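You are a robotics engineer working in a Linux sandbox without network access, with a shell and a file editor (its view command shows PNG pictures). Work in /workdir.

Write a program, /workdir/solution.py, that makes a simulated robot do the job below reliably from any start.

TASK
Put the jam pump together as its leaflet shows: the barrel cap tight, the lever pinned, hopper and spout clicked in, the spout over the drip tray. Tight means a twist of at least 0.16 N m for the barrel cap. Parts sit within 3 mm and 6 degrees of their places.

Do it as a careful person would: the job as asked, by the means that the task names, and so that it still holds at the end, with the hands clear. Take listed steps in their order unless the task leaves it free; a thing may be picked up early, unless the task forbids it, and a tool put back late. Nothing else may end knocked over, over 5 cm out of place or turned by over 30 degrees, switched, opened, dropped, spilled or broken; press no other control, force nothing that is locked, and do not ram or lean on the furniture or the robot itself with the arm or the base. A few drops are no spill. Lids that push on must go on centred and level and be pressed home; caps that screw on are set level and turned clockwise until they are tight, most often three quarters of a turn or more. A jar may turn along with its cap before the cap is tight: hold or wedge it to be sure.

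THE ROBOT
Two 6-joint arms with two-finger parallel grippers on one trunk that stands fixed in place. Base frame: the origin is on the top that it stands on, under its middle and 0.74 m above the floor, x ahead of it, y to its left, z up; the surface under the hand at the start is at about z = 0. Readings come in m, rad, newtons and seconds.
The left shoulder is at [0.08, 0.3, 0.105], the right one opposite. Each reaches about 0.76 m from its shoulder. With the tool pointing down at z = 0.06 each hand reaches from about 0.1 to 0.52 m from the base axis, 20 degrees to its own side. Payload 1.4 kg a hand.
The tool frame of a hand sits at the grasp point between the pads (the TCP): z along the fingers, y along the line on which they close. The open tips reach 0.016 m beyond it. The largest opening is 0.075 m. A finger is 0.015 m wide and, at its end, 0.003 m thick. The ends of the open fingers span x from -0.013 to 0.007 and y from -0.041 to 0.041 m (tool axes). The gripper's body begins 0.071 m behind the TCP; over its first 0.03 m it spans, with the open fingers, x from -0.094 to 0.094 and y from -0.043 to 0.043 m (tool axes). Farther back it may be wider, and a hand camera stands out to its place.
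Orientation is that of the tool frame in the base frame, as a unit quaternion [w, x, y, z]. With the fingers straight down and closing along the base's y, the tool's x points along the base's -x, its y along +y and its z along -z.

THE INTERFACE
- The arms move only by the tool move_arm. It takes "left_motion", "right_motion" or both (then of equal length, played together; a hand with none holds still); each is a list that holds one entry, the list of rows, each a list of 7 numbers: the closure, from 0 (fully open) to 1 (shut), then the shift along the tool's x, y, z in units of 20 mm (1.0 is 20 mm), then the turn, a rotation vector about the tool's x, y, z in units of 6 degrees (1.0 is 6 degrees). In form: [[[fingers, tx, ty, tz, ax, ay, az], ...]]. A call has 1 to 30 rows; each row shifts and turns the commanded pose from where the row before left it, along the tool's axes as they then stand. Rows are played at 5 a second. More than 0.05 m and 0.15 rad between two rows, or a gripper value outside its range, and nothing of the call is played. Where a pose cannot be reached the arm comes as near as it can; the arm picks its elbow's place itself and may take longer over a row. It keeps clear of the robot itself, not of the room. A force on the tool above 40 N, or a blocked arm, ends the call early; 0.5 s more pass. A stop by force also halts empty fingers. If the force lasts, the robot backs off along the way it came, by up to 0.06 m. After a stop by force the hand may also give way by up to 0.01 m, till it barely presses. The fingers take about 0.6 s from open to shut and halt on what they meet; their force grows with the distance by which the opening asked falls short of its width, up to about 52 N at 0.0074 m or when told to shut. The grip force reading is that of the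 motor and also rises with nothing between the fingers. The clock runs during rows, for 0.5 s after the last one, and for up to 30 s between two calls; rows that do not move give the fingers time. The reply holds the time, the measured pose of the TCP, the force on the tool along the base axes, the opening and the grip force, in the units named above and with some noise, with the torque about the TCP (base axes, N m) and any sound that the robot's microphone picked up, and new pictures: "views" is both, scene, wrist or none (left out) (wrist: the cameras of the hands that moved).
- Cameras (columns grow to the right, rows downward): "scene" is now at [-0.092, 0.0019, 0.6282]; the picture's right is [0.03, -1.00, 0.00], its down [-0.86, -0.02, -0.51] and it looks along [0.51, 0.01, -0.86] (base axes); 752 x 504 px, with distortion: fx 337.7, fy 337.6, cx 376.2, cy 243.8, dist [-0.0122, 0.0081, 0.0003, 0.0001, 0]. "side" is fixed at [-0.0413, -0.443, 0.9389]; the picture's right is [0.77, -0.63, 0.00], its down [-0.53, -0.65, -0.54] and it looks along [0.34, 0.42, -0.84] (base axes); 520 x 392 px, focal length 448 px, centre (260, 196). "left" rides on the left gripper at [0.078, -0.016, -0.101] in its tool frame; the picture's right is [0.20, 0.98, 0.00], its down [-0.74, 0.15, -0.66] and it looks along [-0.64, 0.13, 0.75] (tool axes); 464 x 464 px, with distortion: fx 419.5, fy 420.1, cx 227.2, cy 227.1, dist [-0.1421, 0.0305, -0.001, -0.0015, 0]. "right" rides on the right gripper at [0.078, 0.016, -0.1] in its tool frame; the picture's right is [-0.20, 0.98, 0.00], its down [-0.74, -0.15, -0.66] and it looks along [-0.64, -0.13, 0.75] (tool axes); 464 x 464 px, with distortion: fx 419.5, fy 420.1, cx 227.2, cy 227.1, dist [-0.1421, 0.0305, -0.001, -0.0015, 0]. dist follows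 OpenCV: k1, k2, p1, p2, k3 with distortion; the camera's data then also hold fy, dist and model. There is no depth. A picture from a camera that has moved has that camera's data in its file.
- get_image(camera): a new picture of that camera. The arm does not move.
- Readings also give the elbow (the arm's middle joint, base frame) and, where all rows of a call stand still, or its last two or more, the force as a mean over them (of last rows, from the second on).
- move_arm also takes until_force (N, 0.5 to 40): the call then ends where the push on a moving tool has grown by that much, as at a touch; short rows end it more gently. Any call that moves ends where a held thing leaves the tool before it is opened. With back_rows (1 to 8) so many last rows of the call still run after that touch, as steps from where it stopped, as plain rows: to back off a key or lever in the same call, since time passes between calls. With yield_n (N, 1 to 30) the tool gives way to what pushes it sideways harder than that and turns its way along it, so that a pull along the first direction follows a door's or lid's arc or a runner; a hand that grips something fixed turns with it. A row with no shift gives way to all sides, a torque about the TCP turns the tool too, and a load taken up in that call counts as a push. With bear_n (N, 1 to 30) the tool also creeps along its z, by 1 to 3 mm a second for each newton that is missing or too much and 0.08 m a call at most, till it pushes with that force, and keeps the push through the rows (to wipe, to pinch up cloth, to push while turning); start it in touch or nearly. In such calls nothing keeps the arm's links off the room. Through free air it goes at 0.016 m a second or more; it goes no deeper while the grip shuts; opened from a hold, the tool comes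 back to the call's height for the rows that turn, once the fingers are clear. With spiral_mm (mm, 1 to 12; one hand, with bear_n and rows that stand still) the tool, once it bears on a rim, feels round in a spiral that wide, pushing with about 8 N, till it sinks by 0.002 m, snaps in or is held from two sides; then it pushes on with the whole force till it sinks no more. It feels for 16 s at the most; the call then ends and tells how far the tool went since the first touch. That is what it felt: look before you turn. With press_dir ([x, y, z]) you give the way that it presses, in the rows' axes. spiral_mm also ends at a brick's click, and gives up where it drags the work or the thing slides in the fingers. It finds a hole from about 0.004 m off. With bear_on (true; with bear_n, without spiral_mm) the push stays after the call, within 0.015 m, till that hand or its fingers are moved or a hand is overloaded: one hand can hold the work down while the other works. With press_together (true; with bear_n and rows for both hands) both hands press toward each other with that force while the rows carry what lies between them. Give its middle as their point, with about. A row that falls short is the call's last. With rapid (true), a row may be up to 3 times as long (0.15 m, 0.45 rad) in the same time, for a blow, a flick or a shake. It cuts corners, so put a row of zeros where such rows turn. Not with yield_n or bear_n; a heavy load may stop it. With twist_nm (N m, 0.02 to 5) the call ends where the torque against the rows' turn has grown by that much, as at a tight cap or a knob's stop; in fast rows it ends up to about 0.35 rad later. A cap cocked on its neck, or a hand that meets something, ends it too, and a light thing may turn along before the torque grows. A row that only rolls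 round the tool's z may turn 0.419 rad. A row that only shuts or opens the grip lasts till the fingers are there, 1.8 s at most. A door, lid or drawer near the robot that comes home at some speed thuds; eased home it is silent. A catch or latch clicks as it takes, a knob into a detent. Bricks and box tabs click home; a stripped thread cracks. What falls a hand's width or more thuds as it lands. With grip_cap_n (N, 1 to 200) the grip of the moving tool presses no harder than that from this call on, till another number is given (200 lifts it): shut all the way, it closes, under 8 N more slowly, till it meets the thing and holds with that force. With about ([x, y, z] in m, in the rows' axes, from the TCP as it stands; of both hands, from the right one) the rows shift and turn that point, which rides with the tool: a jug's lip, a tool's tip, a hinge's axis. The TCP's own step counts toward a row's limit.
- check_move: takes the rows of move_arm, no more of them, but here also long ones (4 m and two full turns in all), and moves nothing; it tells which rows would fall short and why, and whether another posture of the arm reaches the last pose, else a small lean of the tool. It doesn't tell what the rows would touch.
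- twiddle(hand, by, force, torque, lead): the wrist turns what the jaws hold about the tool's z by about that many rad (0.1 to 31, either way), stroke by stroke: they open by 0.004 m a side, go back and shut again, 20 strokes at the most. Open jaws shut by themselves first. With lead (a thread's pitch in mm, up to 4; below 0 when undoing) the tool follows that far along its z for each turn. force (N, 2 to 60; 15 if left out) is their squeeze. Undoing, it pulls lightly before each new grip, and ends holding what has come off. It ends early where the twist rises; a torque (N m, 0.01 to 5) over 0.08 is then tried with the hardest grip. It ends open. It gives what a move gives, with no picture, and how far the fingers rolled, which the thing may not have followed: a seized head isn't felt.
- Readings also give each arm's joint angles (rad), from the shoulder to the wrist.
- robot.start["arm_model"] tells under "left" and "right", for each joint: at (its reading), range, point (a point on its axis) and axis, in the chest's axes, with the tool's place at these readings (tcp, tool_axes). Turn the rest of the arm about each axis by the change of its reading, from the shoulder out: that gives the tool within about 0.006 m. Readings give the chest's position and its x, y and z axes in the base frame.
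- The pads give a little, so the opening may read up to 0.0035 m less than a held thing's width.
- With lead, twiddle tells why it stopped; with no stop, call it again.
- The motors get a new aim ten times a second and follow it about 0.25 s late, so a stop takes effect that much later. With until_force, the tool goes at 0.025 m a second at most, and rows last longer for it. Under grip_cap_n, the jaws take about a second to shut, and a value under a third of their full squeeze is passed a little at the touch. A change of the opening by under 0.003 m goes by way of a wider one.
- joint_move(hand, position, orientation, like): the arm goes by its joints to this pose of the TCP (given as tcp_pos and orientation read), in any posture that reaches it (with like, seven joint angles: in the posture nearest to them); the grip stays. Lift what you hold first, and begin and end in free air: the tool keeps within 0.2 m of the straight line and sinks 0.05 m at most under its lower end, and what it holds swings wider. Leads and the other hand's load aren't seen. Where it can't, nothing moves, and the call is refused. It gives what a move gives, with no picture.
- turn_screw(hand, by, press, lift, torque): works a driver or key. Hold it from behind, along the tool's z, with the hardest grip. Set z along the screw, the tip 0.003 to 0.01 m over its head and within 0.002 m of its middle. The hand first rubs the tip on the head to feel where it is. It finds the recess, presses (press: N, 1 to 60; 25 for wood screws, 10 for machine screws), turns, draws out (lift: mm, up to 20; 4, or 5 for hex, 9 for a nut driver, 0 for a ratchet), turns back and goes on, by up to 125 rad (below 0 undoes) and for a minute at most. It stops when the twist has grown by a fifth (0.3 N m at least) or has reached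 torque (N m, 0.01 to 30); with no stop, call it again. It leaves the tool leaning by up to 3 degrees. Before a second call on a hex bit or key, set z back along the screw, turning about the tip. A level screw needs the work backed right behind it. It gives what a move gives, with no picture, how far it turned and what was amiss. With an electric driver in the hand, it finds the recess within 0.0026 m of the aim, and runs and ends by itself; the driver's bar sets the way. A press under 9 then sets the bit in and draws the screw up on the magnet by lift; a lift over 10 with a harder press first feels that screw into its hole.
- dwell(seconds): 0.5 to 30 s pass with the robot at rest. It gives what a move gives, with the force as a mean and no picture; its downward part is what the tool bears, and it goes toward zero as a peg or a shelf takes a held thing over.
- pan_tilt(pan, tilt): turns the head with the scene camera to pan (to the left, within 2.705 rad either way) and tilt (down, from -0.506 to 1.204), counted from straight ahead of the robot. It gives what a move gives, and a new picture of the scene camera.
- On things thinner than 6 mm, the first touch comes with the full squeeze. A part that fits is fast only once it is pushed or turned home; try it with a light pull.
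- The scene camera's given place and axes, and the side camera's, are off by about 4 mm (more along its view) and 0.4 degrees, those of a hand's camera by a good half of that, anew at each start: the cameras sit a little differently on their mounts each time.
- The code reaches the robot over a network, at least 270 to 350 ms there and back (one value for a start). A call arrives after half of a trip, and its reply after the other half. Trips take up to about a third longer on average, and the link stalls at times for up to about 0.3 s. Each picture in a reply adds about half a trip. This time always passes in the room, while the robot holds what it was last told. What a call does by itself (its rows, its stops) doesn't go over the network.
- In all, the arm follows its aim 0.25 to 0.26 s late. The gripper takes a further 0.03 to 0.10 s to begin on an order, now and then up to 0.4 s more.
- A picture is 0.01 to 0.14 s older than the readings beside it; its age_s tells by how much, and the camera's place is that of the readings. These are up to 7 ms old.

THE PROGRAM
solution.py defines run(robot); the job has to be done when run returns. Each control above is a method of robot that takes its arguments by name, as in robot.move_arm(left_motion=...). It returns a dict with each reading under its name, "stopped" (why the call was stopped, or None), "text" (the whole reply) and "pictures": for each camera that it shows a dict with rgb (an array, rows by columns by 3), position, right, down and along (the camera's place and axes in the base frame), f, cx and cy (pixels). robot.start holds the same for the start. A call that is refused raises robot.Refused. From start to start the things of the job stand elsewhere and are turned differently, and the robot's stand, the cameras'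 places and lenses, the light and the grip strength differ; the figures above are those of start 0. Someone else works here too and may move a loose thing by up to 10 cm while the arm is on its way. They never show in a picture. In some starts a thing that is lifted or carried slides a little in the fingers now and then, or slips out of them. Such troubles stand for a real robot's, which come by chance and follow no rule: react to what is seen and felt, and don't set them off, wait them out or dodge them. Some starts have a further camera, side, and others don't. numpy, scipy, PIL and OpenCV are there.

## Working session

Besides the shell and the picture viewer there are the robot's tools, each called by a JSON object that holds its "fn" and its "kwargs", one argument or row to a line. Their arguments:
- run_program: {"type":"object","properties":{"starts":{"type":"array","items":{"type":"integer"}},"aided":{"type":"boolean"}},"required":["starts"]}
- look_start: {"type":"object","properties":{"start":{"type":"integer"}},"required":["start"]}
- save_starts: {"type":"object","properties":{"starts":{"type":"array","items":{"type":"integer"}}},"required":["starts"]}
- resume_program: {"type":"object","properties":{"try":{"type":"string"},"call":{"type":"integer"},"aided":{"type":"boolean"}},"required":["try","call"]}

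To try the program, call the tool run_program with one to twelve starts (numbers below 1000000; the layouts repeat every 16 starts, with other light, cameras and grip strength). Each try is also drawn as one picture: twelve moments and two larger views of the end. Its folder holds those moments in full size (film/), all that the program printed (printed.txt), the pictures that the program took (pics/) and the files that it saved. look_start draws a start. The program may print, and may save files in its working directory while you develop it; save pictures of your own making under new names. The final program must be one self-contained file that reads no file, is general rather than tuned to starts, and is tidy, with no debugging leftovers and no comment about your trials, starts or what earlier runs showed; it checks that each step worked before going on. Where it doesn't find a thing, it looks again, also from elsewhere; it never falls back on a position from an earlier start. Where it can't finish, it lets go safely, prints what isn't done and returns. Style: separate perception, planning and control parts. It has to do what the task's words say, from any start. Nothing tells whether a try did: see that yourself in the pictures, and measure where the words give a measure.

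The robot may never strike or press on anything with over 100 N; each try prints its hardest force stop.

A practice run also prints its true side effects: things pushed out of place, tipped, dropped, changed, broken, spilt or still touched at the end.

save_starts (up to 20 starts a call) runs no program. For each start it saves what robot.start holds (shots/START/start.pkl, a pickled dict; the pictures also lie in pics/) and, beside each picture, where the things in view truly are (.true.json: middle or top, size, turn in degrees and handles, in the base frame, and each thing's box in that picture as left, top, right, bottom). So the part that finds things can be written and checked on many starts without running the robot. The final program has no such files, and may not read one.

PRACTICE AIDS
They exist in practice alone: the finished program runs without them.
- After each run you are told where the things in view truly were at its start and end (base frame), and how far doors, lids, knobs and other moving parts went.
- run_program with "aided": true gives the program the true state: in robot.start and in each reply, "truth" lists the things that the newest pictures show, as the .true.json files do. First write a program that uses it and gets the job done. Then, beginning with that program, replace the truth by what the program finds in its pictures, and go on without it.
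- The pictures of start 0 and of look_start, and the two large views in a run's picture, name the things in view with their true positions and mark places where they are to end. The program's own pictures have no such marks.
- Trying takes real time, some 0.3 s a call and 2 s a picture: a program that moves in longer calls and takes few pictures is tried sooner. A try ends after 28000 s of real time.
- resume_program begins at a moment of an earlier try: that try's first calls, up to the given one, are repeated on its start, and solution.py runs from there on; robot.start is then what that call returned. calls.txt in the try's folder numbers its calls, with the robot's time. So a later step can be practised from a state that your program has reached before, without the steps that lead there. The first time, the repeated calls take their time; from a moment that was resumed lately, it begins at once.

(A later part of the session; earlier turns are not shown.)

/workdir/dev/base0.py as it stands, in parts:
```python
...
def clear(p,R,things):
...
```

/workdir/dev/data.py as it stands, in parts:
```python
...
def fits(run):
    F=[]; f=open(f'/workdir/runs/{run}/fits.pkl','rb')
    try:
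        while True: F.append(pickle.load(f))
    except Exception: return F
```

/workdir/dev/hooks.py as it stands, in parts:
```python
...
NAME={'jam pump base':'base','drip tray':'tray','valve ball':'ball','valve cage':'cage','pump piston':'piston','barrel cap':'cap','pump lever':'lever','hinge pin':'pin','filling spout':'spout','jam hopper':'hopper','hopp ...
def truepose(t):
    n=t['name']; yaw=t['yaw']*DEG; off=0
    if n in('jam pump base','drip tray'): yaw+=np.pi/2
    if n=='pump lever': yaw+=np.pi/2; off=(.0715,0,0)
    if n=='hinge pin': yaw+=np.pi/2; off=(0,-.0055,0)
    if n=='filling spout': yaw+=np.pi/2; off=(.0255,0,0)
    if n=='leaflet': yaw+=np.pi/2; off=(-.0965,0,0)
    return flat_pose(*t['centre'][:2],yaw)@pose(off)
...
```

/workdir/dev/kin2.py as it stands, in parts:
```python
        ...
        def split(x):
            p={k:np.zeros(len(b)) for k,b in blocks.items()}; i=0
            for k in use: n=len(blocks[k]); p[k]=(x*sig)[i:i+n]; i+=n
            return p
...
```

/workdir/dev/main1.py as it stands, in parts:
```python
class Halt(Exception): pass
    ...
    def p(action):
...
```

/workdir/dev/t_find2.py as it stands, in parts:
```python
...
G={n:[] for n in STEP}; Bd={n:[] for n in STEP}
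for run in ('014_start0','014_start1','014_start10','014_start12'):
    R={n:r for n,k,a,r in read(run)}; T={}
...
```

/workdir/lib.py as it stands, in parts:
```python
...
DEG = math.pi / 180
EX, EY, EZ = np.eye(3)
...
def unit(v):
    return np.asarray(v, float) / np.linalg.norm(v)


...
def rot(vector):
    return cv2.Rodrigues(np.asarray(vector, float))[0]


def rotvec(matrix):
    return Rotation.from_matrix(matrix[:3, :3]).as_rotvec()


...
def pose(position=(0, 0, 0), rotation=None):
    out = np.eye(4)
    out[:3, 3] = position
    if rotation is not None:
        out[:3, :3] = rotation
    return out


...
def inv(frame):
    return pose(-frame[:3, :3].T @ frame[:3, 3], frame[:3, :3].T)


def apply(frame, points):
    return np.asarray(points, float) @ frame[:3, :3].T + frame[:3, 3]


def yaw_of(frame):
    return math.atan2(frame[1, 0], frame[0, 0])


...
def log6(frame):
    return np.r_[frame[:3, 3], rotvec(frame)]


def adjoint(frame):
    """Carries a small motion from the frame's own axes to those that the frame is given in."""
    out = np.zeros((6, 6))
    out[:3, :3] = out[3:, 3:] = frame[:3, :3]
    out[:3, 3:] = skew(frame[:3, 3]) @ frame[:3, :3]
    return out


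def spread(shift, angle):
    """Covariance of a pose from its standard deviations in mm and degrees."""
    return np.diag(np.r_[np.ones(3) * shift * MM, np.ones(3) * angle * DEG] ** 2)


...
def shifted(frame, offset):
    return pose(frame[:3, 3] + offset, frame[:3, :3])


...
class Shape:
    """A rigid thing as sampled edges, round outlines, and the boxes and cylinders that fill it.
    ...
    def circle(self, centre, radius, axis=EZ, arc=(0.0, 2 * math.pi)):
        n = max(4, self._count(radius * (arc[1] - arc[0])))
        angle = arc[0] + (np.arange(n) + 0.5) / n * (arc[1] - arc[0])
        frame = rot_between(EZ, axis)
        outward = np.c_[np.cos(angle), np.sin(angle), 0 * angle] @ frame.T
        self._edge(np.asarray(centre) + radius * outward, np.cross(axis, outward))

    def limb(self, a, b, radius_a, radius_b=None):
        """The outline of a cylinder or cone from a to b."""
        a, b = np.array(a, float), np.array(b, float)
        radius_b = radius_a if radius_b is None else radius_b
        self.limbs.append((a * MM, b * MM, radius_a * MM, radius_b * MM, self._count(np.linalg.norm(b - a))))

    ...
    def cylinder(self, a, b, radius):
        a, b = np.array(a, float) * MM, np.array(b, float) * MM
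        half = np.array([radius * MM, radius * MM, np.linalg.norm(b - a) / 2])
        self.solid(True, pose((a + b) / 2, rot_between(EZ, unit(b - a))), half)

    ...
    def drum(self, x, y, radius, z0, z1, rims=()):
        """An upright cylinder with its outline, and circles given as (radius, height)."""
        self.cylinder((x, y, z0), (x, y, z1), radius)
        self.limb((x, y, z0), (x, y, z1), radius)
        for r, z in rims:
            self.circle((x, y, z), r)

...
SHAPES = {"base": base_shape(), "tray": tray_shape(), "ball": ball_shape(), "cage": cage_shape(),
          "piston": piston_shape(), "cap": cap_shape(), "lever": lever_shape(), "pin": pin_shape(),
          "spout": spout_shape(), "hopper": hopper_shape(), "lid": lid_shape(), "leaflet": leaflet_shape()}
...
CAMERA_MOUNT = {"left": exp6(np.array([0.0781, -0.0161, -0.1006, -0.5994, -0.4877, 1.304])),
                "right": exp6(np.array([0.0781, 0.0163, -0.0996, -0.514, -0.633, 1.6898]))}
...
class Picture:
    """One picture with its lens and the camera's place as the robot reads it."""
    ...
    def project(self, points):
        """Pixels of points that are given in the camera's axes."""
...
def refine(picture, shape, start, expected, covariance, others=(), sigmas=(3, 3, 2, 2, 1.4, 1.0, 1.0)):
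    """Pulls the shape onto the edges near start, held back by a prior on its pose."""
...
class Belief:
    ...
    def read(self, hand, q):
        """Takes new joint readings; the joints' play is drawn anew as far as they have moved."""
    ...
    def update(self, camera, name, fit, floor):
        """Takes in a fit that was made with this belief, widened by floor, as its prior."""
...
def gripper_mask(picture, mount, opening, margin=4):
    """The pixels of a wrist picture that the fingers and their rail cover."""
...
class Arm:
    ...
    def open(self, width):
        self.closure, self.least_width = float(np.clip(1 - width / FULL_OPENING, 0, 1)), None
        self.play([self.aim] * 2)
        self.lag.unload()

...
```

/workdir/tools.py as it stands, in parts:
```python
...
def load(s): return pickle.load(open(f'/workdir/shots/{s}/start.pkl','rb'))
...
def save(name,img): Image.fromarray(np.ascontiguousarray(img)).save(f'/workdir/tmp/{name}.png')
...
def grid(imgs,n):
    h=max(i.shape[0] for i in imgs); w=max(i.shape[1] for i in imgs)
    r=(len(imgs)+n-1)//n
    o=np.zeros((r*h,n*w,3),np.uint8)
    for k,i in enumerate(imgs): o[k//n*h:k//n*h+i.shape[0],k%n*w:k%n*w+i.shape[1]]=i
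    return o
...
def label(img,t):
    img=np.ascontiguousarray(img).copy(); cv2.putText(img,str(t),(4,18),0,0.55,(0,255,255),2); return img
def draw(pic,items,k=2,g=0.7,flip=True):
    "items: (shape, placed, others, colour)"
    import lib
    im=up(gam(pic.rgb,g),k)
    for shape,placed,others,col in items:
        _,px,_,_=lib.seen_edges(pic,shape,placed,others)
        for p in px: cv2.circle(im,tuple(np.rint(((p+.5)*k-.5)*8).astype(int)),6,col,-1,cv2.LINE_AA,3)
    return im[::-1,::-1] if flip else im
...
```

```bash
cd /workdir && python - <<'E'
import json,glob
f=sorted(glob.glob('shots/0/pics/*scene*.true.json'))[0]
for t in json.load(open(f))['things']: print({k:v for k,v in t.items() if k not in('box','handles')})
E
grep -n "spout" runs/018_start35/log.txt | sed -n 1,200p | cut -c1-210 | tail -75
```

```text
{'name': 'jam pump base', 'centre': [0.371, 0.003, 0.083], 'size': [0.196, 0.196, 0.165], 'yaw': -85.0, 'tilt': 0, 'foot_top_z': [0.0, 0.165]}
{'name': 'drip tray', 'centre': [0.195, 0.117, 0.009], 'size': [0.096, 0.052, 0.017], 'yaw': -170.0, 'tilt': 0, 'foot_top_z': [0.0, 0.017]}
{'name': 'valve ball', 'centre': [0.475, 0.181, 0.008], 'size': [0.016, 0.016, 0.016], 'yaw': -167.0, 'tilt': 0, 'foot_top_z': [0.0, 0.016]}
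{'name': 'valve cage', 'centre': [0.21, 0.344, 0.015], 'size': [0.035, 0.035, 0.03], 'yaw': 125.0, 'tilt': 0, 'foot_top_z': [0.0, 0.03]}
{'name': 'pump piston', 'centre': [0.183, 0.005, 0.04], 'size': [0.026, 0.026, 0.08], 'yaw': -113.0, 'tilt': 0, 'foot_top_z': [0.0, 0.08]}
{'name': 'pump lever', 'centre': [0.462, -0.309, 0.009], 'size': [0.018, 0.163, 0.018], 'yaw': 100.0, 'tilt': 0, 'foot_top_z': [0.0, 0.018]}
{'name': 'hinge pin', 'centre': [0.274, -0.15, 0.01], 'size': [0.019, 0.022, 0.055], 'yaw': -84.0, 'tilt': 90, 'foot_top_z': [0.0, 0.019]}
{'name': 'hopper lid', 'centre': [0.386, 0.327, 0.017], 'size': [0.096, 0.096, 0.033], 'yaw': -109.0, 'tilt': 0, 'foot_top_z': [0.0, 0.033]}
{'name': 'barrel cap', 'centre': [0.253, -0.271, 0.009], 'size': [0.05, 0.05, 0.018], 'yaw': 104.0, 'tilt': 0, 'foot_top_z': [0.0, 0.018]}
{'name': 'filling spout', 'centre': [0.123, 0.206, 0.021], 'size': [0.022, 0.073, 0.041], 'yaw': -39.0, 'tilt': 0, 'foot_top_z': [0.0, 0.041]}
{'name': 'jam hopper', 'centre': [0.348, 0.186, 0.052], 'size': [0.094, 0.092, 0.104], 'yaw': -81.0, 'tilt': 0, 'foot_top_z': [0.0, 0.104]}
{'name': 'sliding lid', 'centre': [0.364, 0.446, 0.014], 'size': [0.066, 0.063, 0.027], 'yaw': -90.0, 'tilt': 0, 'foot_top_z': [0.0, 0.027]}
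{'name': 'sliding lid', 'centre': [0.264, 0.446, 0.014], 'size': [0.066, 0.063, 0.027], 'yaw': -90.0, 'tilt': 0, 'foot_top_z': [0.0, 0.027]}
{'name': 'sliding lid', 'centre': [0.364, 0.542, 0.014], 'size': [0.066, 0.063, 0.027], 'yaw': -90.0, 'tilt': 0, 'foot_top_z': [0.0, 0.027]}
{'name': 'sliding lid', 'centre': [0.264, 0.542, 0.014], 'size': [0.066, 0.063, 0.027], 'yaw': -90.0, 'tilt': 0, 'foot_top_z': [0.0, 0.027]}
{'name': 'leaflet', 'centre': [0.629, 0.02, 0.133], 'size': [0.42, 0.193, 0.265], 'yaw': -90.0, 'tilt': 0, 'foot_top_z': [0.0, 0.265]}
728: 584      fit r spout OK  sup 0.77 n 39 sur 2.7 d [ 0.4 -2.5  2.4] [-0.4 -5.3 -5. ] vs truth [ 5.2 -1.6  0.9]
731: 585   MOVE spout 0.55 left ('173/-93/-84', array([-1. , -0.3, 36. ])) False MEET [426.8 -43.8 130.9] [-26.8 -10.8  10.4] 0.4s
733: 589      fit r spout OK  sup 0.72 n 39 sur 1.1 d [ 0.2 -0.4  0.1] [ 1.  -0.2 -1. ] vs truth [ 5.4 -0.  -2. ]
735: 592      fit l spout OK  sup 0.68 n 116 sur 5.4 d [-1.7  2.5 -2. ] [2.  1.  5.2] vs truth [ 3.5 -1.5 -2.4]
737: 594      fit l spout OK  sup 0.66 n 129 sur 1.4 d [ 0.3  0.5 -1.1] [-0.2  0.1 -0.1] vs truth [ 3.8 -1.6 -2.8]
740: 603      fit l spout OK  sup 0.69 n 125 sur 1.5 d [4.2 1.8 2.2] [ 2.6 -7.  -2.5] vs truth [ 5.3 -0.1 -5.8]
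743: 604   MOVE spout 0.36 left ('29/10/-27', array([-1.5, -0.8, 34. ])) False  0.4s
749: 606   MOVE spout 0.49 left ('29/10/-27', array([-1.5, -0.8, 34. ])) (array([354.4, 129.4]), 33)  0.4s
751: 610      fit l spout OK  sup 0.76 n 123 sur 0.9 d [-0.1 -0.1  0.6] [ 0.1 -0.   0. ] vs truth [ 2.7  4.  -6.2]
755: 613      fit l spout OK  sup 0.76 n 124 sur 0.5 d [-0.2 -0.1 -0. ] [-0.1  0.1  0.1] vs truth [ 2.4  3.3 -6.9]
759: 613    push spout 47/2 in hand [-0.1  0.6 33.7] [  26.9 -175.4    0.3] vs truth [ 2.3  3.3 -7.1]
765: 620      fit l spout OK  sup 0.76 n 107 sur 0.5 d [ 0.2 -0.  -0.1] [-0.1 -0.2 -0. ] vs truth [ 1.5  3.  -7.4]
766: 620    inserted spout short 7.5 [0.074, 0.119]
769: 624   MOVE spout 1.14 left ('18/20', array([-2.3,  0.6, 36.4])) False  0.1s
771: 627      fit l spout BAD sup 0.33 n 140 sur 3.4 d [2.2 1.3 1.5] [-5.  -1.9 -2.7] vs truth [ -9.3 -12.4 -14.3]
772: 627    misses spout True sup 0.33 n 140 sur 3.4
773: 627 TROUBLE the spout is not where it was
774: 627   LOSE spout {'name': 'filling spout', 'centre': [0.343, 0.128, 0.104], 'size': [0.022, 0.073, 0.041], 'yaw': -41.0, 'tilt': 45, 'foot_top_z': [0.062, 0.145]}
780: 630    sight spout 1.15 no  far err 615 tilt 90/45 yaw -140
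781: 630   scan scene camera missing ['spout'] 1.7s
784: 631   scan scene camera missing ['spout'] 0.3s
787: 632    sight spout 1.01 no  far err 171 tilt 89/45 yaw 42
788: 632   scan scene camera missing ['spout'] 1.1s
792: 635    sight spout 0.83 no  close err 446 tilt 92/45 yaw -50
793: 635   scan left camera missing ['spout'] 4.2s
797: 637    sight spout 0.73 no  close err 563 tilt 91/45 yaw 21
798: 637   scan left camera missing ['spout'] 2.4s
803: 639    sight spout 0.76 no  close err 170 tilt 88/45 yaw 44
804: 639   scan left camera missing ['spout'] 2.1s
808: 642   scan left camera missing ['spout'] 3.3s
812: 645    sight spout 0.63 no  close err 619 tilt 88/45 yaw -135
813: 645   scan left camera missing ['spout'] 3.6s
817: 647    sight spout 0.71 no  close err 624 tilt 93/45 yaw -143
818: 647   scan left camera missing ['spout'] 3.8s
824: 649    sight spout 0.68 no  close err 363 tilt 91/45 yaw 76
825: 649   scan left camera missing ['spout'] 1.5s
829: 652   scan left camera missing ['spout'] 0.9s
835: 655   scan left camera missing ['spout'] 2.1s
844: 658   scan right camera missing ['spout'] 0.2s
850: 661      fit l spout BAD sup 0.42 n 170 sur 1.8 d [-3.2 -3.7  1.4] [ 1.9 -0.1  1.6] vs truth [-12.3  -0.  -21.7]
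851: 661      fit l spout OK  sup 0.48 n 147 sur 4.6 d [4.1 6.1 1.3] [-15.8   4.1  -4.1] vs truth [ -6.5  13.4 -19.5]
856: 664      fit l spout BAD sup 0.34 n 172 sur 3.0 d [ 0.7  1.1 -1.9] [-2.1  1.5  1.5] vs truth [ -6.5  13.4 -19.5]
857: 664      fit l spout BAD sup 0.37 n 176 sur 2.8 d [ 0.5  0.6 -0.1] [-3.5  2.7  3. ] vs truth [ -6.5  13.4 -19.5]
864: 669      fit r spout BAD sup 0.41 n 179 sur 2.5 d [-2.1  0.   1.6] [ 0.1  3.1 -0.1] vs truth [ -6.5  13.4 -19.5]
866: 669      fit r spout OK  sup 0.59 n 180 sur 4.3 d [-3.8  1.4 -1.4] [-0.2  7.2 -2.4] vs truth [ -7.1  16.  -18. ]
867: 669   INSPECT spout False [ 0.5  6.9 20.6] TRUE off [13.3 -0.  22. ] tilt 45 yaw 46
868: 669   MOVE spout 1.51 left ('-19/21/-18', array([-2.9,  0.8, 36.5])) False  0.0s
871: 674      fit l spout BAD sup 0.28 n 164 sur 0.9 d [ 0.3  0.6 -0.3] [-0.6  0.1  0.5] vs truth [ -7.1  16.  -18. ]
872: 674    misses spout True sup 0.28 n 164 sur 0.9
873: 674 TROUBLE the spout is not where it was
874: 674   LOSE spout {'name': 'filling spout', 'centre': [0.343, 0.128, 0.104], 'size': [0.022, 0.073, 0.041], 'yaw': -41.0, 'tilt': 45, 'foot_top_z': [0.062, 0.145]}
880: 677    sight spout 1.19 no  far err 615 tilt 90/45 yaw -139
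881: 677   scan scene camera missing ['spout'] 1.6s
884: 678   scan scene camera missing ['spout'] 0.3s
887: 679    sight spout 0.97 no  far err 224 tilt 92/45 yaw 48
888: 679   scan scene camera missing ['spout'] 1.0s
892: 681    sight spout 1.00 no  close err 619 tilt 90/45 yaw -140
893: 681   scan left camera missing ['spout'] 3.5s
897: 684    sight spout 0.77 no  close err 670 tilt 0/45 yaw 43
898: 684   scan left camera missing ['spout'] 2.3s
903: 686   scan left camera missing ['spout'] 1.8s
907: 688    sight spout 1.14 YES close err 621 tilt 95/45 yaw -132
908: 688      fit l spout OK  sup 0.61 n 196 sur 1.4 d [-0.5 -0.2 -0.1] [-2.1 -0.4 -1.9] vs truth [125.5 600.4 -99.7]
910: 688   MOVE spout -9.00 None None False  0.1s
911: 688 TROUBLE there is no way to move the spout
914: 689    misses spout False None
915: 689   MOVE spout -9.00 None None False  0.1s
916: 689 TROUBLE there is no way to move the spout
919: 690    misses spout False None
920: 690   MOVE spout -9.00 None None False  0.1s
921: 690 TROUBLE there is no way to move the spout
924: 691    misses spout False None
925: 691   MOVE spout -9.00 None None False  0.1s
926: 691 TROUBLE there is no way to move the spout
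928: 692 END ['spout', 'hopper', 'lid'] ['TRUE off [0.9 0.2 0.8] tilt 0 yaw -180', 'TRUE off [ 0.5 -0.1  0. ] tilt 5', 'TRUE off [-0.5 -0.   0.5] tilt 0', 'TRUE off [-1.   0.8  0. ] tilt 0', 'TRUE off [-1.   0.
```

```bash
cd /workdir && cat > tmp/v1.py <<'E'
from dev.scans import *
V=pickle.load(open('/workdir/tmp/anchored.pkl','rb'))['spout']; ims=[]; RR={}
for run,n,h,P,Bp in [V[i] for i in (0,1,3,5,7,8)]:
    R=RR.setdefault(run,{n:r for n,k,a,r in read(run)}); p=Picture(R[n]['pictures'][h])
    im=draw(p,[(SHAPES['spout'],P,(),(0,255,0))],k=2,flip=False); H=115
    c=np.clip(p.project(apply(P,np.mean(SHAPES['spout'].bounds,0))).astype(int),H,464-H)*2; H*=2
    ims.append(label(np.ascontiguousarray(im[c[1]-H:c[1]+H,c[0]-H:c[0]+H][::-1,::-1]),run[-2:]+':%d'%n))
save('a',grid(ims,3))
E
python tmp/v1.py 2>&1 | tail -3 || true; PYTHONPATH=/workdir python tmp/v1.py
```

```text
Traceback (most recent call last):
  File "/workdir/tmp/v1.py", line 1, in <module>
    from dev.scans import *
  File "/workdir/dev/scans.py", line 2, in <module>
    from dev.data import *
  File "/workdir/dev/data.py", line 3, in <module>
    from dev.rec import *
  File "/workdir/dev/rec.py", line 2, in <module>
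    from dev.models import *
  File "/workdir/dev/models.py", line 2, in <module>
    from tools import *
  File "/workdir/tools.py", line 1, in <module>
    import pickle, json, numpy as np, cv2, glob
ModuleNotFoundError: No module named 'cv2'
```

View /workdir/tmp/a.png

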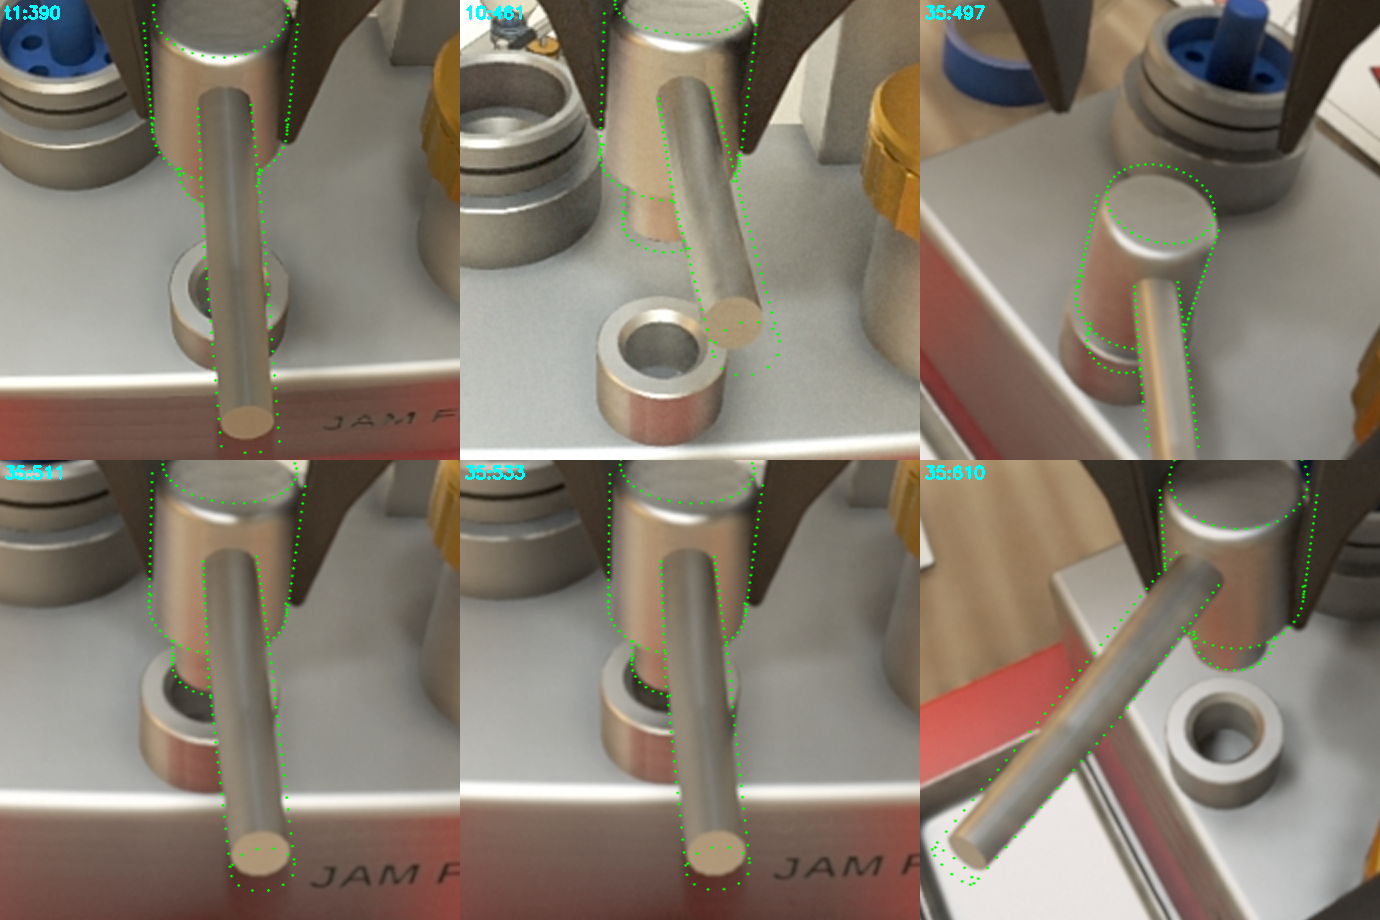

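```bash
cd /workdir && cat > dev/fitspout.py <<'E'
from dev.scans import *
V=[]; RR={}
def rr(run): return RR.setdefault(run,None) or RR.update({run:{n:r for n,k,a,r in read(run)}}) or RR[run]
A=pickle.load(open('/workdir/tmp/anchored.pkl','rb'))['spout']
for run,n,h,P,Bp in A:
    r=rr(run)[n]; p=Picture(r['pictures'][h]); p.blocked=gripper_mask(p,CAMERA_MOUNT[h],r[h+'_width'],6); V.append([p,P,run[-2:],n,np.linalg.norm(apply(P,(0,0,.025)))])
RR.clear()
for run in ('014_start0','014_start1','014_start10','017_start34','017_start37','017_start40','017_start43','018_start35','018_start34','018_start38','018_start40'):
    R={n:r for n,k,a,r in read(run)}; k=0
    for f in fits(run):
        if f[2]=='spout' and f[4] is not None and f[1]!='scene camera' and f[4][2,3]<0.3 and f[5]:
            T={NAME.get(t['name']):t for t in R[f[0]].get('truth') or []}
            if 'spout' in T and T['spout']['foot_top_z'][0]<0.001 and T['spout']['tilt']<2 and R[f[0]][f[1].split()[0]+'_width']>0.03 and k<3:
                h=f[1].split()[0]; p=Picture(R[f[0]]['pictures'][h]); p.blocked=gripper_mask(p,CAMERA_MOUNT[h],R[f[0]][h+'_width'],6); V.append([p,f[4],run[-2:],f[0],np.linalg.norm(apply(f[4],(0,0,.025)))]); k+=1
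    del R
print([(v[2],v[3],round(v[4]*1000)) for v in V])
def shape(P):
    s=Shape(1.5,'grey')
    s.drum(0,0,P['R'],P['z0'],P['zl'],rims=[(P['rt'],P['z1']),(P['R'],P['z0'])]); s.drum(0,0,P['r'],0,P['z0'],rims=[(P['r'],0)])
    a,m,b=(-11,0,P['za']),(P['xm'],0,P['zm']),(P['xb'],0,P['zb'])
    s.limb(a,m,P['ra'],P['rm']); s.cylinder(a,m,min(P['ra'],P['rm'])); s.limb(m,b,P['rm'],P['rb']); s.cylinder(m,b,P['rb']); s.circle(b,P['rb'],unit(np.subtract(b,m)))
    return s
P=dict(R=10.9,z0=13.1,zl=38,z1=39.3,rt=9.4,r=6.9,za=31.1,xm=-35,zm=31.9,xb=-59,zb=35.2,ra=3.6,rm=3.6,rb=2.8)
def ev(P,keep=False):
    s=shape(P); t=[]
    for v in V:
        mid=pose((0,0,.025)); c=apply(v[1],(0,0,.025)); E=shifted(v[1],unit(c)*v[4]-c); sg=unit(inv(E@mid)[:3,3])
        C=spread(2,3); C[:3,:3]-=np.outer(sg,sg)*(0.002**2-0.0004**2); C=adjoint(mid)@C@adjoint(mid).T
        f=refine(v[0],s,E,E,C,sigmas=(4,3,3,2,1.4,1) if keep else (2,1.4)); t.append(f.support)
        if keep: v[1]=f.placed
    return np.mean(t),t
for step in (1,1,1,.5,.5,.25):
    print((np.array(ev(P,True)[1])*100).round().astype(int)); best=ev(P)[0]
    for k in P:
        if k=='zl': continue
        for sg in (1,-1):
            while True:
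                Q=dict(P); Q[k]+=sg*step*(6 if k=='xm' else .3 if k[0] in 'rR' else 1); e=ev(Q)[0]
                if e>best+1e-4: P,best=Q,e
                else: break
    print(round(best,3),{k:round(v,2) for k,v in P.items()})
s=shape(P); ims=[]
for v in V:
    c=apply(v[1],(0,0,.025)); print(round((np.linalg.norm(c)-v[4])*1000,1),end=' ')
for v in V[::max(1,len(V)//8)][:8]:
    p=v[0]; im=draw(p,[(s,v[1],(),(0,255,0))],k=2,flip=False); H=90
    c=np.clip(p.project(apply(v[1],np.mean(s.bounds,0))).astype(int),H,464-H)*2; H*=2
    ims.append(label(np.ascontiguousarray(im[c[1]-H:c[1]+H,c[0]-H:c[0]+H][::-1,::-1]),v[2]+':%d'%v[3]))
save('a',grid(ims,4))
E
time python -m dev.fitspout
```

```text
[('t1', 390, 135), ('10', 461, 132), ('10', 465, 133), ('35', 497, 165), ('35', 506, 134), ('35', 511, 133), ('35', 530, 133), ('35', 533, 133), ('35', 610, 132), ('35', 613, 131), ('t0', 396, 154), ('t1', 379, 176), ('t1', 382, 154), ('10', 452, 164), ('10', 455, 148), ('34', 44, 293), ('40', 41, 287), ('35', 57, 289), ('35', 464, 186), ('35', 466, 162), ('34', 43, 205), ('34', 213, 176), ('34', 288, 288)]
[74 64 75 64 74 73 75 74 71 62 62 70 72 71 72 47 57 68 71 73 67 61 54]
0.748 {'R': 11.2, 'z0': 13.1, 'zl': 38, 'z1': 39.3, 'rt': 9.4, 'r': 6.9, 'za': 31.1, 'xm': -35, 'zm': 31.9, 'xb': -59, 'zb': 35.2, 'ra': 3.6, 'rm': 3.6, 'rb': 2.8}
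[74 64 73 62 76 72 73 73 72 69 70 71 74 71 77 53 57 65 72 71 68 64 53]
0.754 {'R': 11.2, 'z0': 13.1, 'zl': 38, 'z1': 39.3, 'rt': 9.4, 'r': 6.9, 'za': 31.1, 'xm': -35, 'zm': 30.9, 'xb': -59, 'zb': 35.2, 'ra': 3.6, 'rm': 3.6, 'rb': 2.8}
[73 66 75 62 77 75 75 74 69 72 70 72 75 71 78 54 55 64 71 71 67 64 53]
0.754 {'R': 11.2, 'z0': 13.1, 'zl': 38, 'z1': 39.3, 'rt': 9.4, 'r': 6.9, 'za': 31.1, 'xm': -35, 'zm': 30.9, 'xb': -59, 'zb': 35.2, 'ra': 3.9, 'rm': 3.6, 'rb': 2.8}
[73 67 76 64 77 75 77 75 71 71 68 72 76 69 78 54 52 64 71 72 66 64 51]
0.76 {'R': 11.05, 'z0': 13.1, 'zl': 38, 'z1': 39.3, 'rt': 9.55, 'r': 7.05, 'za': 30.6, 'xm': -32.0, 'zm': 31.4, 'xb': -59, 'zb': 35.2, 'ra': 3.9, 'rm': 3.6, 'rb': 2.8}
[75 66 75 64 75 74 74 74 79 73 66 73 78 73 76 54 56 66 71 72 70 63 54]
0.763 {'R': 11.05, 'z0': 13.1, 'zl': 38, 'z1': 39.3, 'rt': 9.55, 'r': 7.05, 'za': 30.6, 'xm': -32.0, 'zm': 30.9, 'xb': -59, 'zb': 35.2, 'ra': 3.75, 'rm': 3.6, 'rb': 2.8}
[76 67 77 63 76 75 74 74 81 74 68 73 77 74 77 55 57 66 71 71 71 65 52]
0.764 {'R': 11.05, 'z0': 13.1, 'zl': 38, 'z1': 39.3, 'rt': 9.55, 'r': 6.98, 'za': 30.1, 'xm': -32.0, 'zm': 30.9, 'xb': -59.25, 'zb': 35.2, 'ra': 3.75, 'rm': 3.6, 'rb': 2.8}
-0.1 0.6 0.5 0.2 0.1 0.4 0.3 0.2 0.0 0.5 -0.4 -0.2 -0.4 -0.3 -0.3 0.0 -0.1 0.1 0.1 0.2 -0.0 0.1 0.0 
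real	0m16.534s
user	0m15.599s
sys	0m0.710s
```

View /workdir/tmp/a.png

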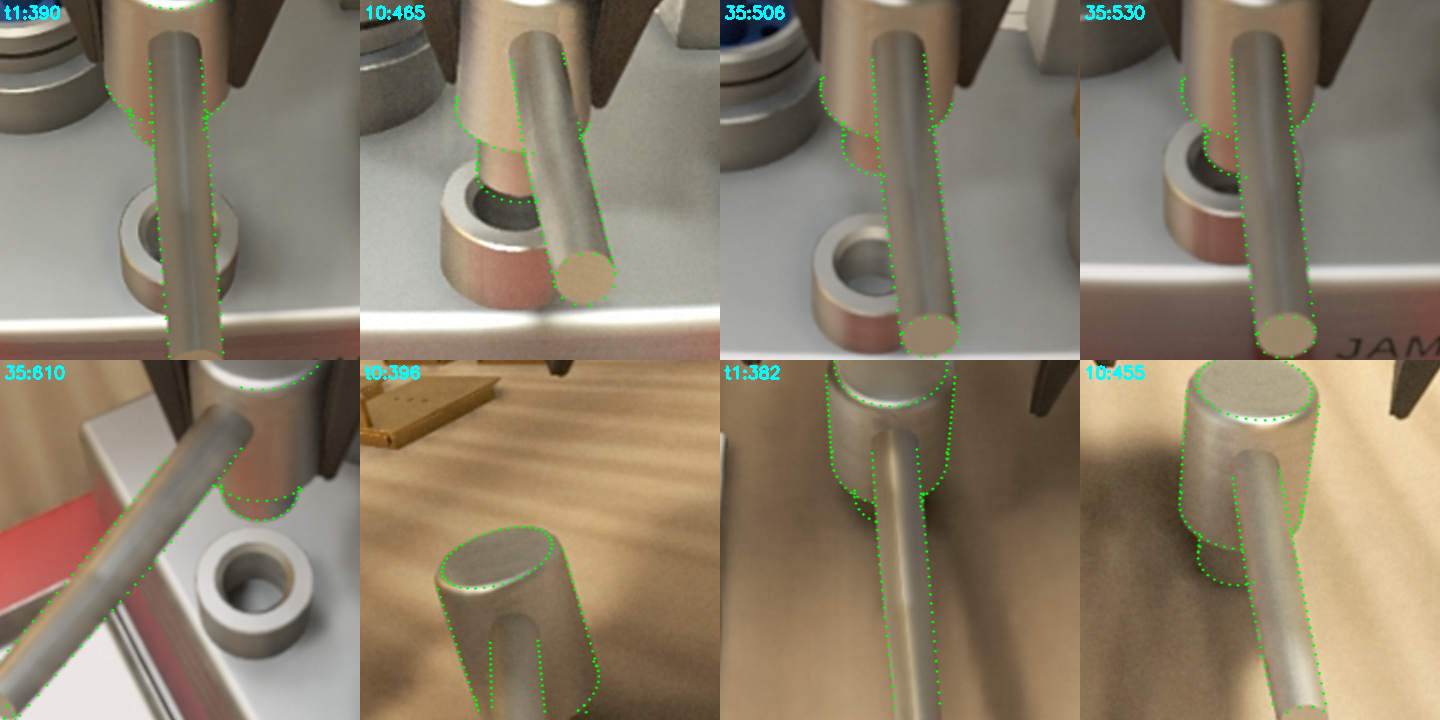

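```bash
cd /workdir && cat >> dev/fitspout.py <<'E'
print()
RR={}
for v in V:
    run=[r for r in ('014_start0','014_start1','014_start10','017_start34','017_start37','017_start40','017_start43','018_start35','018_start34') if r[-2:]==v[2]]
    for run in run:
        F=[f for f in fits(run) if f[0]==v[3] and f[2]=='spout' and f[4] is not None]
        if not F: continue
        R={n:r for n,k,a,r in read(run) if n==v[3]}; T={NAME.get(t['name']):t for t in R[v[3]].get('truth') or []}
        a=[x for x in A if x[0]==run and x[1]==v[3]]
        if a:
            true=apply(a[0][4]@inv(truepose(T['base'])),T['spout']['centre']); print(v[2],v[3],'true centre in model',(apply(inv(v[1]),true)*1000).round(1),T['spout']['tilt'])
        else:
            E=F[-1][4]; print(v[2],v[3],'table: origin height',(apply(inv(E),v[1][:3,3])*1000).round(1),'eye',(inv(E)[:3,3]*1000).round(),'tilt',(rotvec(inv(E)@v[1])/DEG).round(1))
E
python -m dev.fitspout | tail -24
```

```text
-0.1 0.6 0.5 0.2 0.1 0.4 0.3 0.2 0.0 0.5 -0.4 -0.2 -0.4 -0.3 -0.3 0.0 -0.1 0.1 0.1 0.2 -0.0 0.1 0.0 
t1 390 true centre in model [-24.3  -0.8  21.1] 2
10 461 true centre in model [-25.3   0.5  20.9] 2
10 465 true centre in model [-25.9   0.   20.2] 1
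35 497 true centre in model [-25.3   0.7  21.2] 1
35 506 true centre in model [-25.5   0.   20.7] 0
35 511 true centre in model [-25.7   0.6  20.8] 0
35 530 true centre in model [-25.9   0.1  20.5] 1
35 533 true centre in model [-25.5   0.8  20.7] 1
35 610 true centre in model [-24.9  -0.9  20.6] 3
35 613 true centre in model [-24.9  -0.3  21.3] 3
t0 396 table: origin height [1.4 0.4 1.5] eye [-133.  -15.  102.] tilt [ 1.  -2.3 -0.8]
t1 379 table: origin height [ 1.4 -0.3  0.7] eye [-99.   5. 171.] tilt [-0.9 -1.7  0.5]
t1 382 table: origin height [ 0.9 -0.3  0.7] eye [-99.   8. 143.] tilt [-0.8 -1.6  0.3]
10 452 table: origin height [1.9 0.  0.8] eye [-114.   19.  142.] tilt [ 0.3 -3.5  1. ]
10 455 table: origin height [ 1.4 -0.1  1.3] eye [-117.   18.  115.] tilt [-0.  -1.9  0.1]
34 44 table: origin height [-1.2  1.5 -0.4] eye [-67.  45. 307.] tilt [ 1.3 -0.1  3.8]
40 41 table: origin height [-2.7  3.3  0.4] eye [ 23. -18. 310.] tilt [4.9 3.8 0.5]
35 57 table: origin height [0.6 0.7 0.9] eye [ -55. -216.  209.] tilt [-0.1 -0.3 -0.9]
35 464 table: origin height [ 0.1  0.1 -0.1] eye [-30. -26. 207.] tilt [-0.1 -0.6 -0.4]
35 466 table: origin height [ 0.2 -0.1 -0.2] eye [-32. -25. 182.] tilt [-0.2 -0.9 -0.7]
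34 43 table: origin height [2.  0.8 1.1] eye [-138.  -62.  163.] tilt [ 1.3 -2.7 -0.5]
34 213 table: origin height [ 0.8 -2.4  1.1] eye [-58. 153.  92.] tilt [-4.5 -1.3 -0.2]
34 288 table: origin height [1.4 1.3 0.3] eye [198. 140. 179.] tilt [ 1.2 -4.9  5.9]
```

```bash
cd /workdir && cat > dev/fitspout.py <<'E'
from dev.scans import *
V=[]; A=pickle.load(open('/workdir/tmp/anchored.pkl','rb'))['spout']; MID=pose((-.0255,0,.0205))
for run in ('014_start0','014_start1','014_start10','017_start34','017_start37','017_start40','017_start43','018_start35','018_start34','018_start38','018_start40'):
    R={n:r for n,k,a,r in read(run)}; k=0
    def pic(n,h):
        p=Picture(R[n]['pictures'][h]); p.blocked=gripper_mask(p,CAMERA_MOUNT[h],R[n][h+'_width'],6); return p
    for _,n,h,P,Bp in [a for a in A if a[0]==run]:
        T={NAME.get(t['name']):t for t in R[n]['truth']}; W=Bp@inv(truepose(T['base']))
        E=W@pose(T['spout']['centre'],rot(EZ*yaw_of(inv(W)@P)))@inv(MID); C=adjoint(MID)@spread(.5,np.array([.4+.8*T['spout']['tilt']]*2+[3]))@adjoint(MID).T
        V.append([pic(n,h),E,run[-2:],n,E,C])
    for f in fits(run):
        if f[2]=='spout' and f[4] is not None and f[1]!='scene camera' and f[4][2,3]<0.3 and f[5]:
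            T={NAME.get(t['name']):t for t in R[f[0]].get('truth') or []}; h=f[1].split()[0]
            if 'spout' in T and T['spout']['foot_top_z'][0]<0.001 and T['spout']['tilt']<2 and R[f[0]][h+'_width']>0.03 and k<3:
                V.append([pic(f[0],h),f[4],run[-2:],f[0],f[4],spread(np.array([3,3,.4]),np.array([.25,.25,4]))]); k+=1
    del R
def shape(P):
    s=Shape(1.5,'grey')
    s.drum(0,0,P['R'],P['z0'],P['zl'],rims=[(P['rt'],P['z1']),(P['R'],P['z0'])]); s.drum(0,0,P['r'],P['zs'],P['z0'],rims=[(P['r'],P['zs'])])
    a,m,b=(-11,0,P['za']),(P['xm'],0,P['zm']),(P['xb'],0,P['zb'])
    s.limb(a,m,P['ra'],P['rm']); s.cylinder(a,m,min(P['ra'],P['rm'])); s.limb(m,b,P['rm'],P['rb']); s.cylinder(m,b,P['rb']); s.circle(b,P['rb'],unit(np.subtract(b,m)))
    return s
def ev(P,keep=False):
    s=shape(P); t=[]
    for v in V:
        f=refine(v[0],s,v[1],v[4],v[5],sigmas=(4,3,3,2,1.4,1) if keep else (2,1.4,1.4)); d=log6(inv(v[4])@f.placed); t.append(f.support-0.004*d@np.linalg.solve(v[5],d))
        if keep: v[1]=f.placed
    return np.mean(t),t
for P in (dict(R=11,z0=13.1,zl=38,z1=39.3,rt=9.55,r=7,za=30.1,xm=-32,zm=30.9,xb=-59.25,zb=35.2,ra=3.75,rm=3.6,rb=2.8,zs=0),
          dict(R=11,z0=14,zl=39,z1=40.5,rt=9.55,r=7,za=31.5,xm=-35,zm=31.5,xb=-60,zb=34.5,ra=3.75,rm=3.6,rb=2.8,zs=1)):
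  for step in (1,1,.5,.5,.5,.25,.25):
    ev(P,True); best=ev(P)[0]
    for ks in [(k,) for k in P if k!='zl']+[('z0','zs'),('z0','zs','z1','za','zm','zb'),('za','zm','zb'),('xb','zb'),('z1','z0')]:
        for sg in (1,-1):
            while True:
                Q=dict(P)
                for k in ks: Q[k]+=sg*step*(6 if k=='xm' else .3 if k[0] in 'rR' else 1)
                e=ev(Q)[0]
                if e>best+1e-4: P,best=Q,e
                else: break
  print(round(best,3),{k:round(v,2) for k,v in P.items()}); print((np.array(ev(P,True)[1])*100).round().astype(int))
  print(np.array([log6(inv(v[4])@v[1])*(1000,1000,1000,57,57,57) for v in V]).reshape(-1,6).mean(0).round(2))
E
time python -m dev.fitspout | tail -24
```

```text
0.762 {'R': 11.07, 'z0': 13.85, 'zl': 38, 'z1': 39.8, 'rt': 9.62, 'r': 7.08, 'za': 30.85, 'xm': -33.5, 'zm': 31.4, 'xb': -59.75, 'zb': 35.45, 'ra': 3.75, 'rm': 3.6, 'rb': 2.72, 'zs': 2.0}
[69 79 71 76 71 82 75 79 54 49 65 80 79 79 77 79 72 68 69 68 66 60 52]
[-0.2  0.1 -0.3  0.   0.5 -0.3]
0.767 {'R': 11.15, 'z0': 13, 'zl': 39, 'z1': 38.5, 'rt': 9.85, 'r': 7.08, 'za': 29.75, 'xm': -38.0, 'zm': 31.0, 'xb': -59.75, 'zb': 34.25, 'ra': 3.83, 'rm': 3.45, 'rb': 2.72, 'zs': 1.0}
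[73 80 73 77 70 82 81 83 54 59 66 80 80 78 76 78 75 69 65 68 75 64 50]
[ 0.1  0.2 -0.1 -0.   0.6 -0.1]
real	1m5.891s
user	1m5.522s
sys	0m0.360s
```

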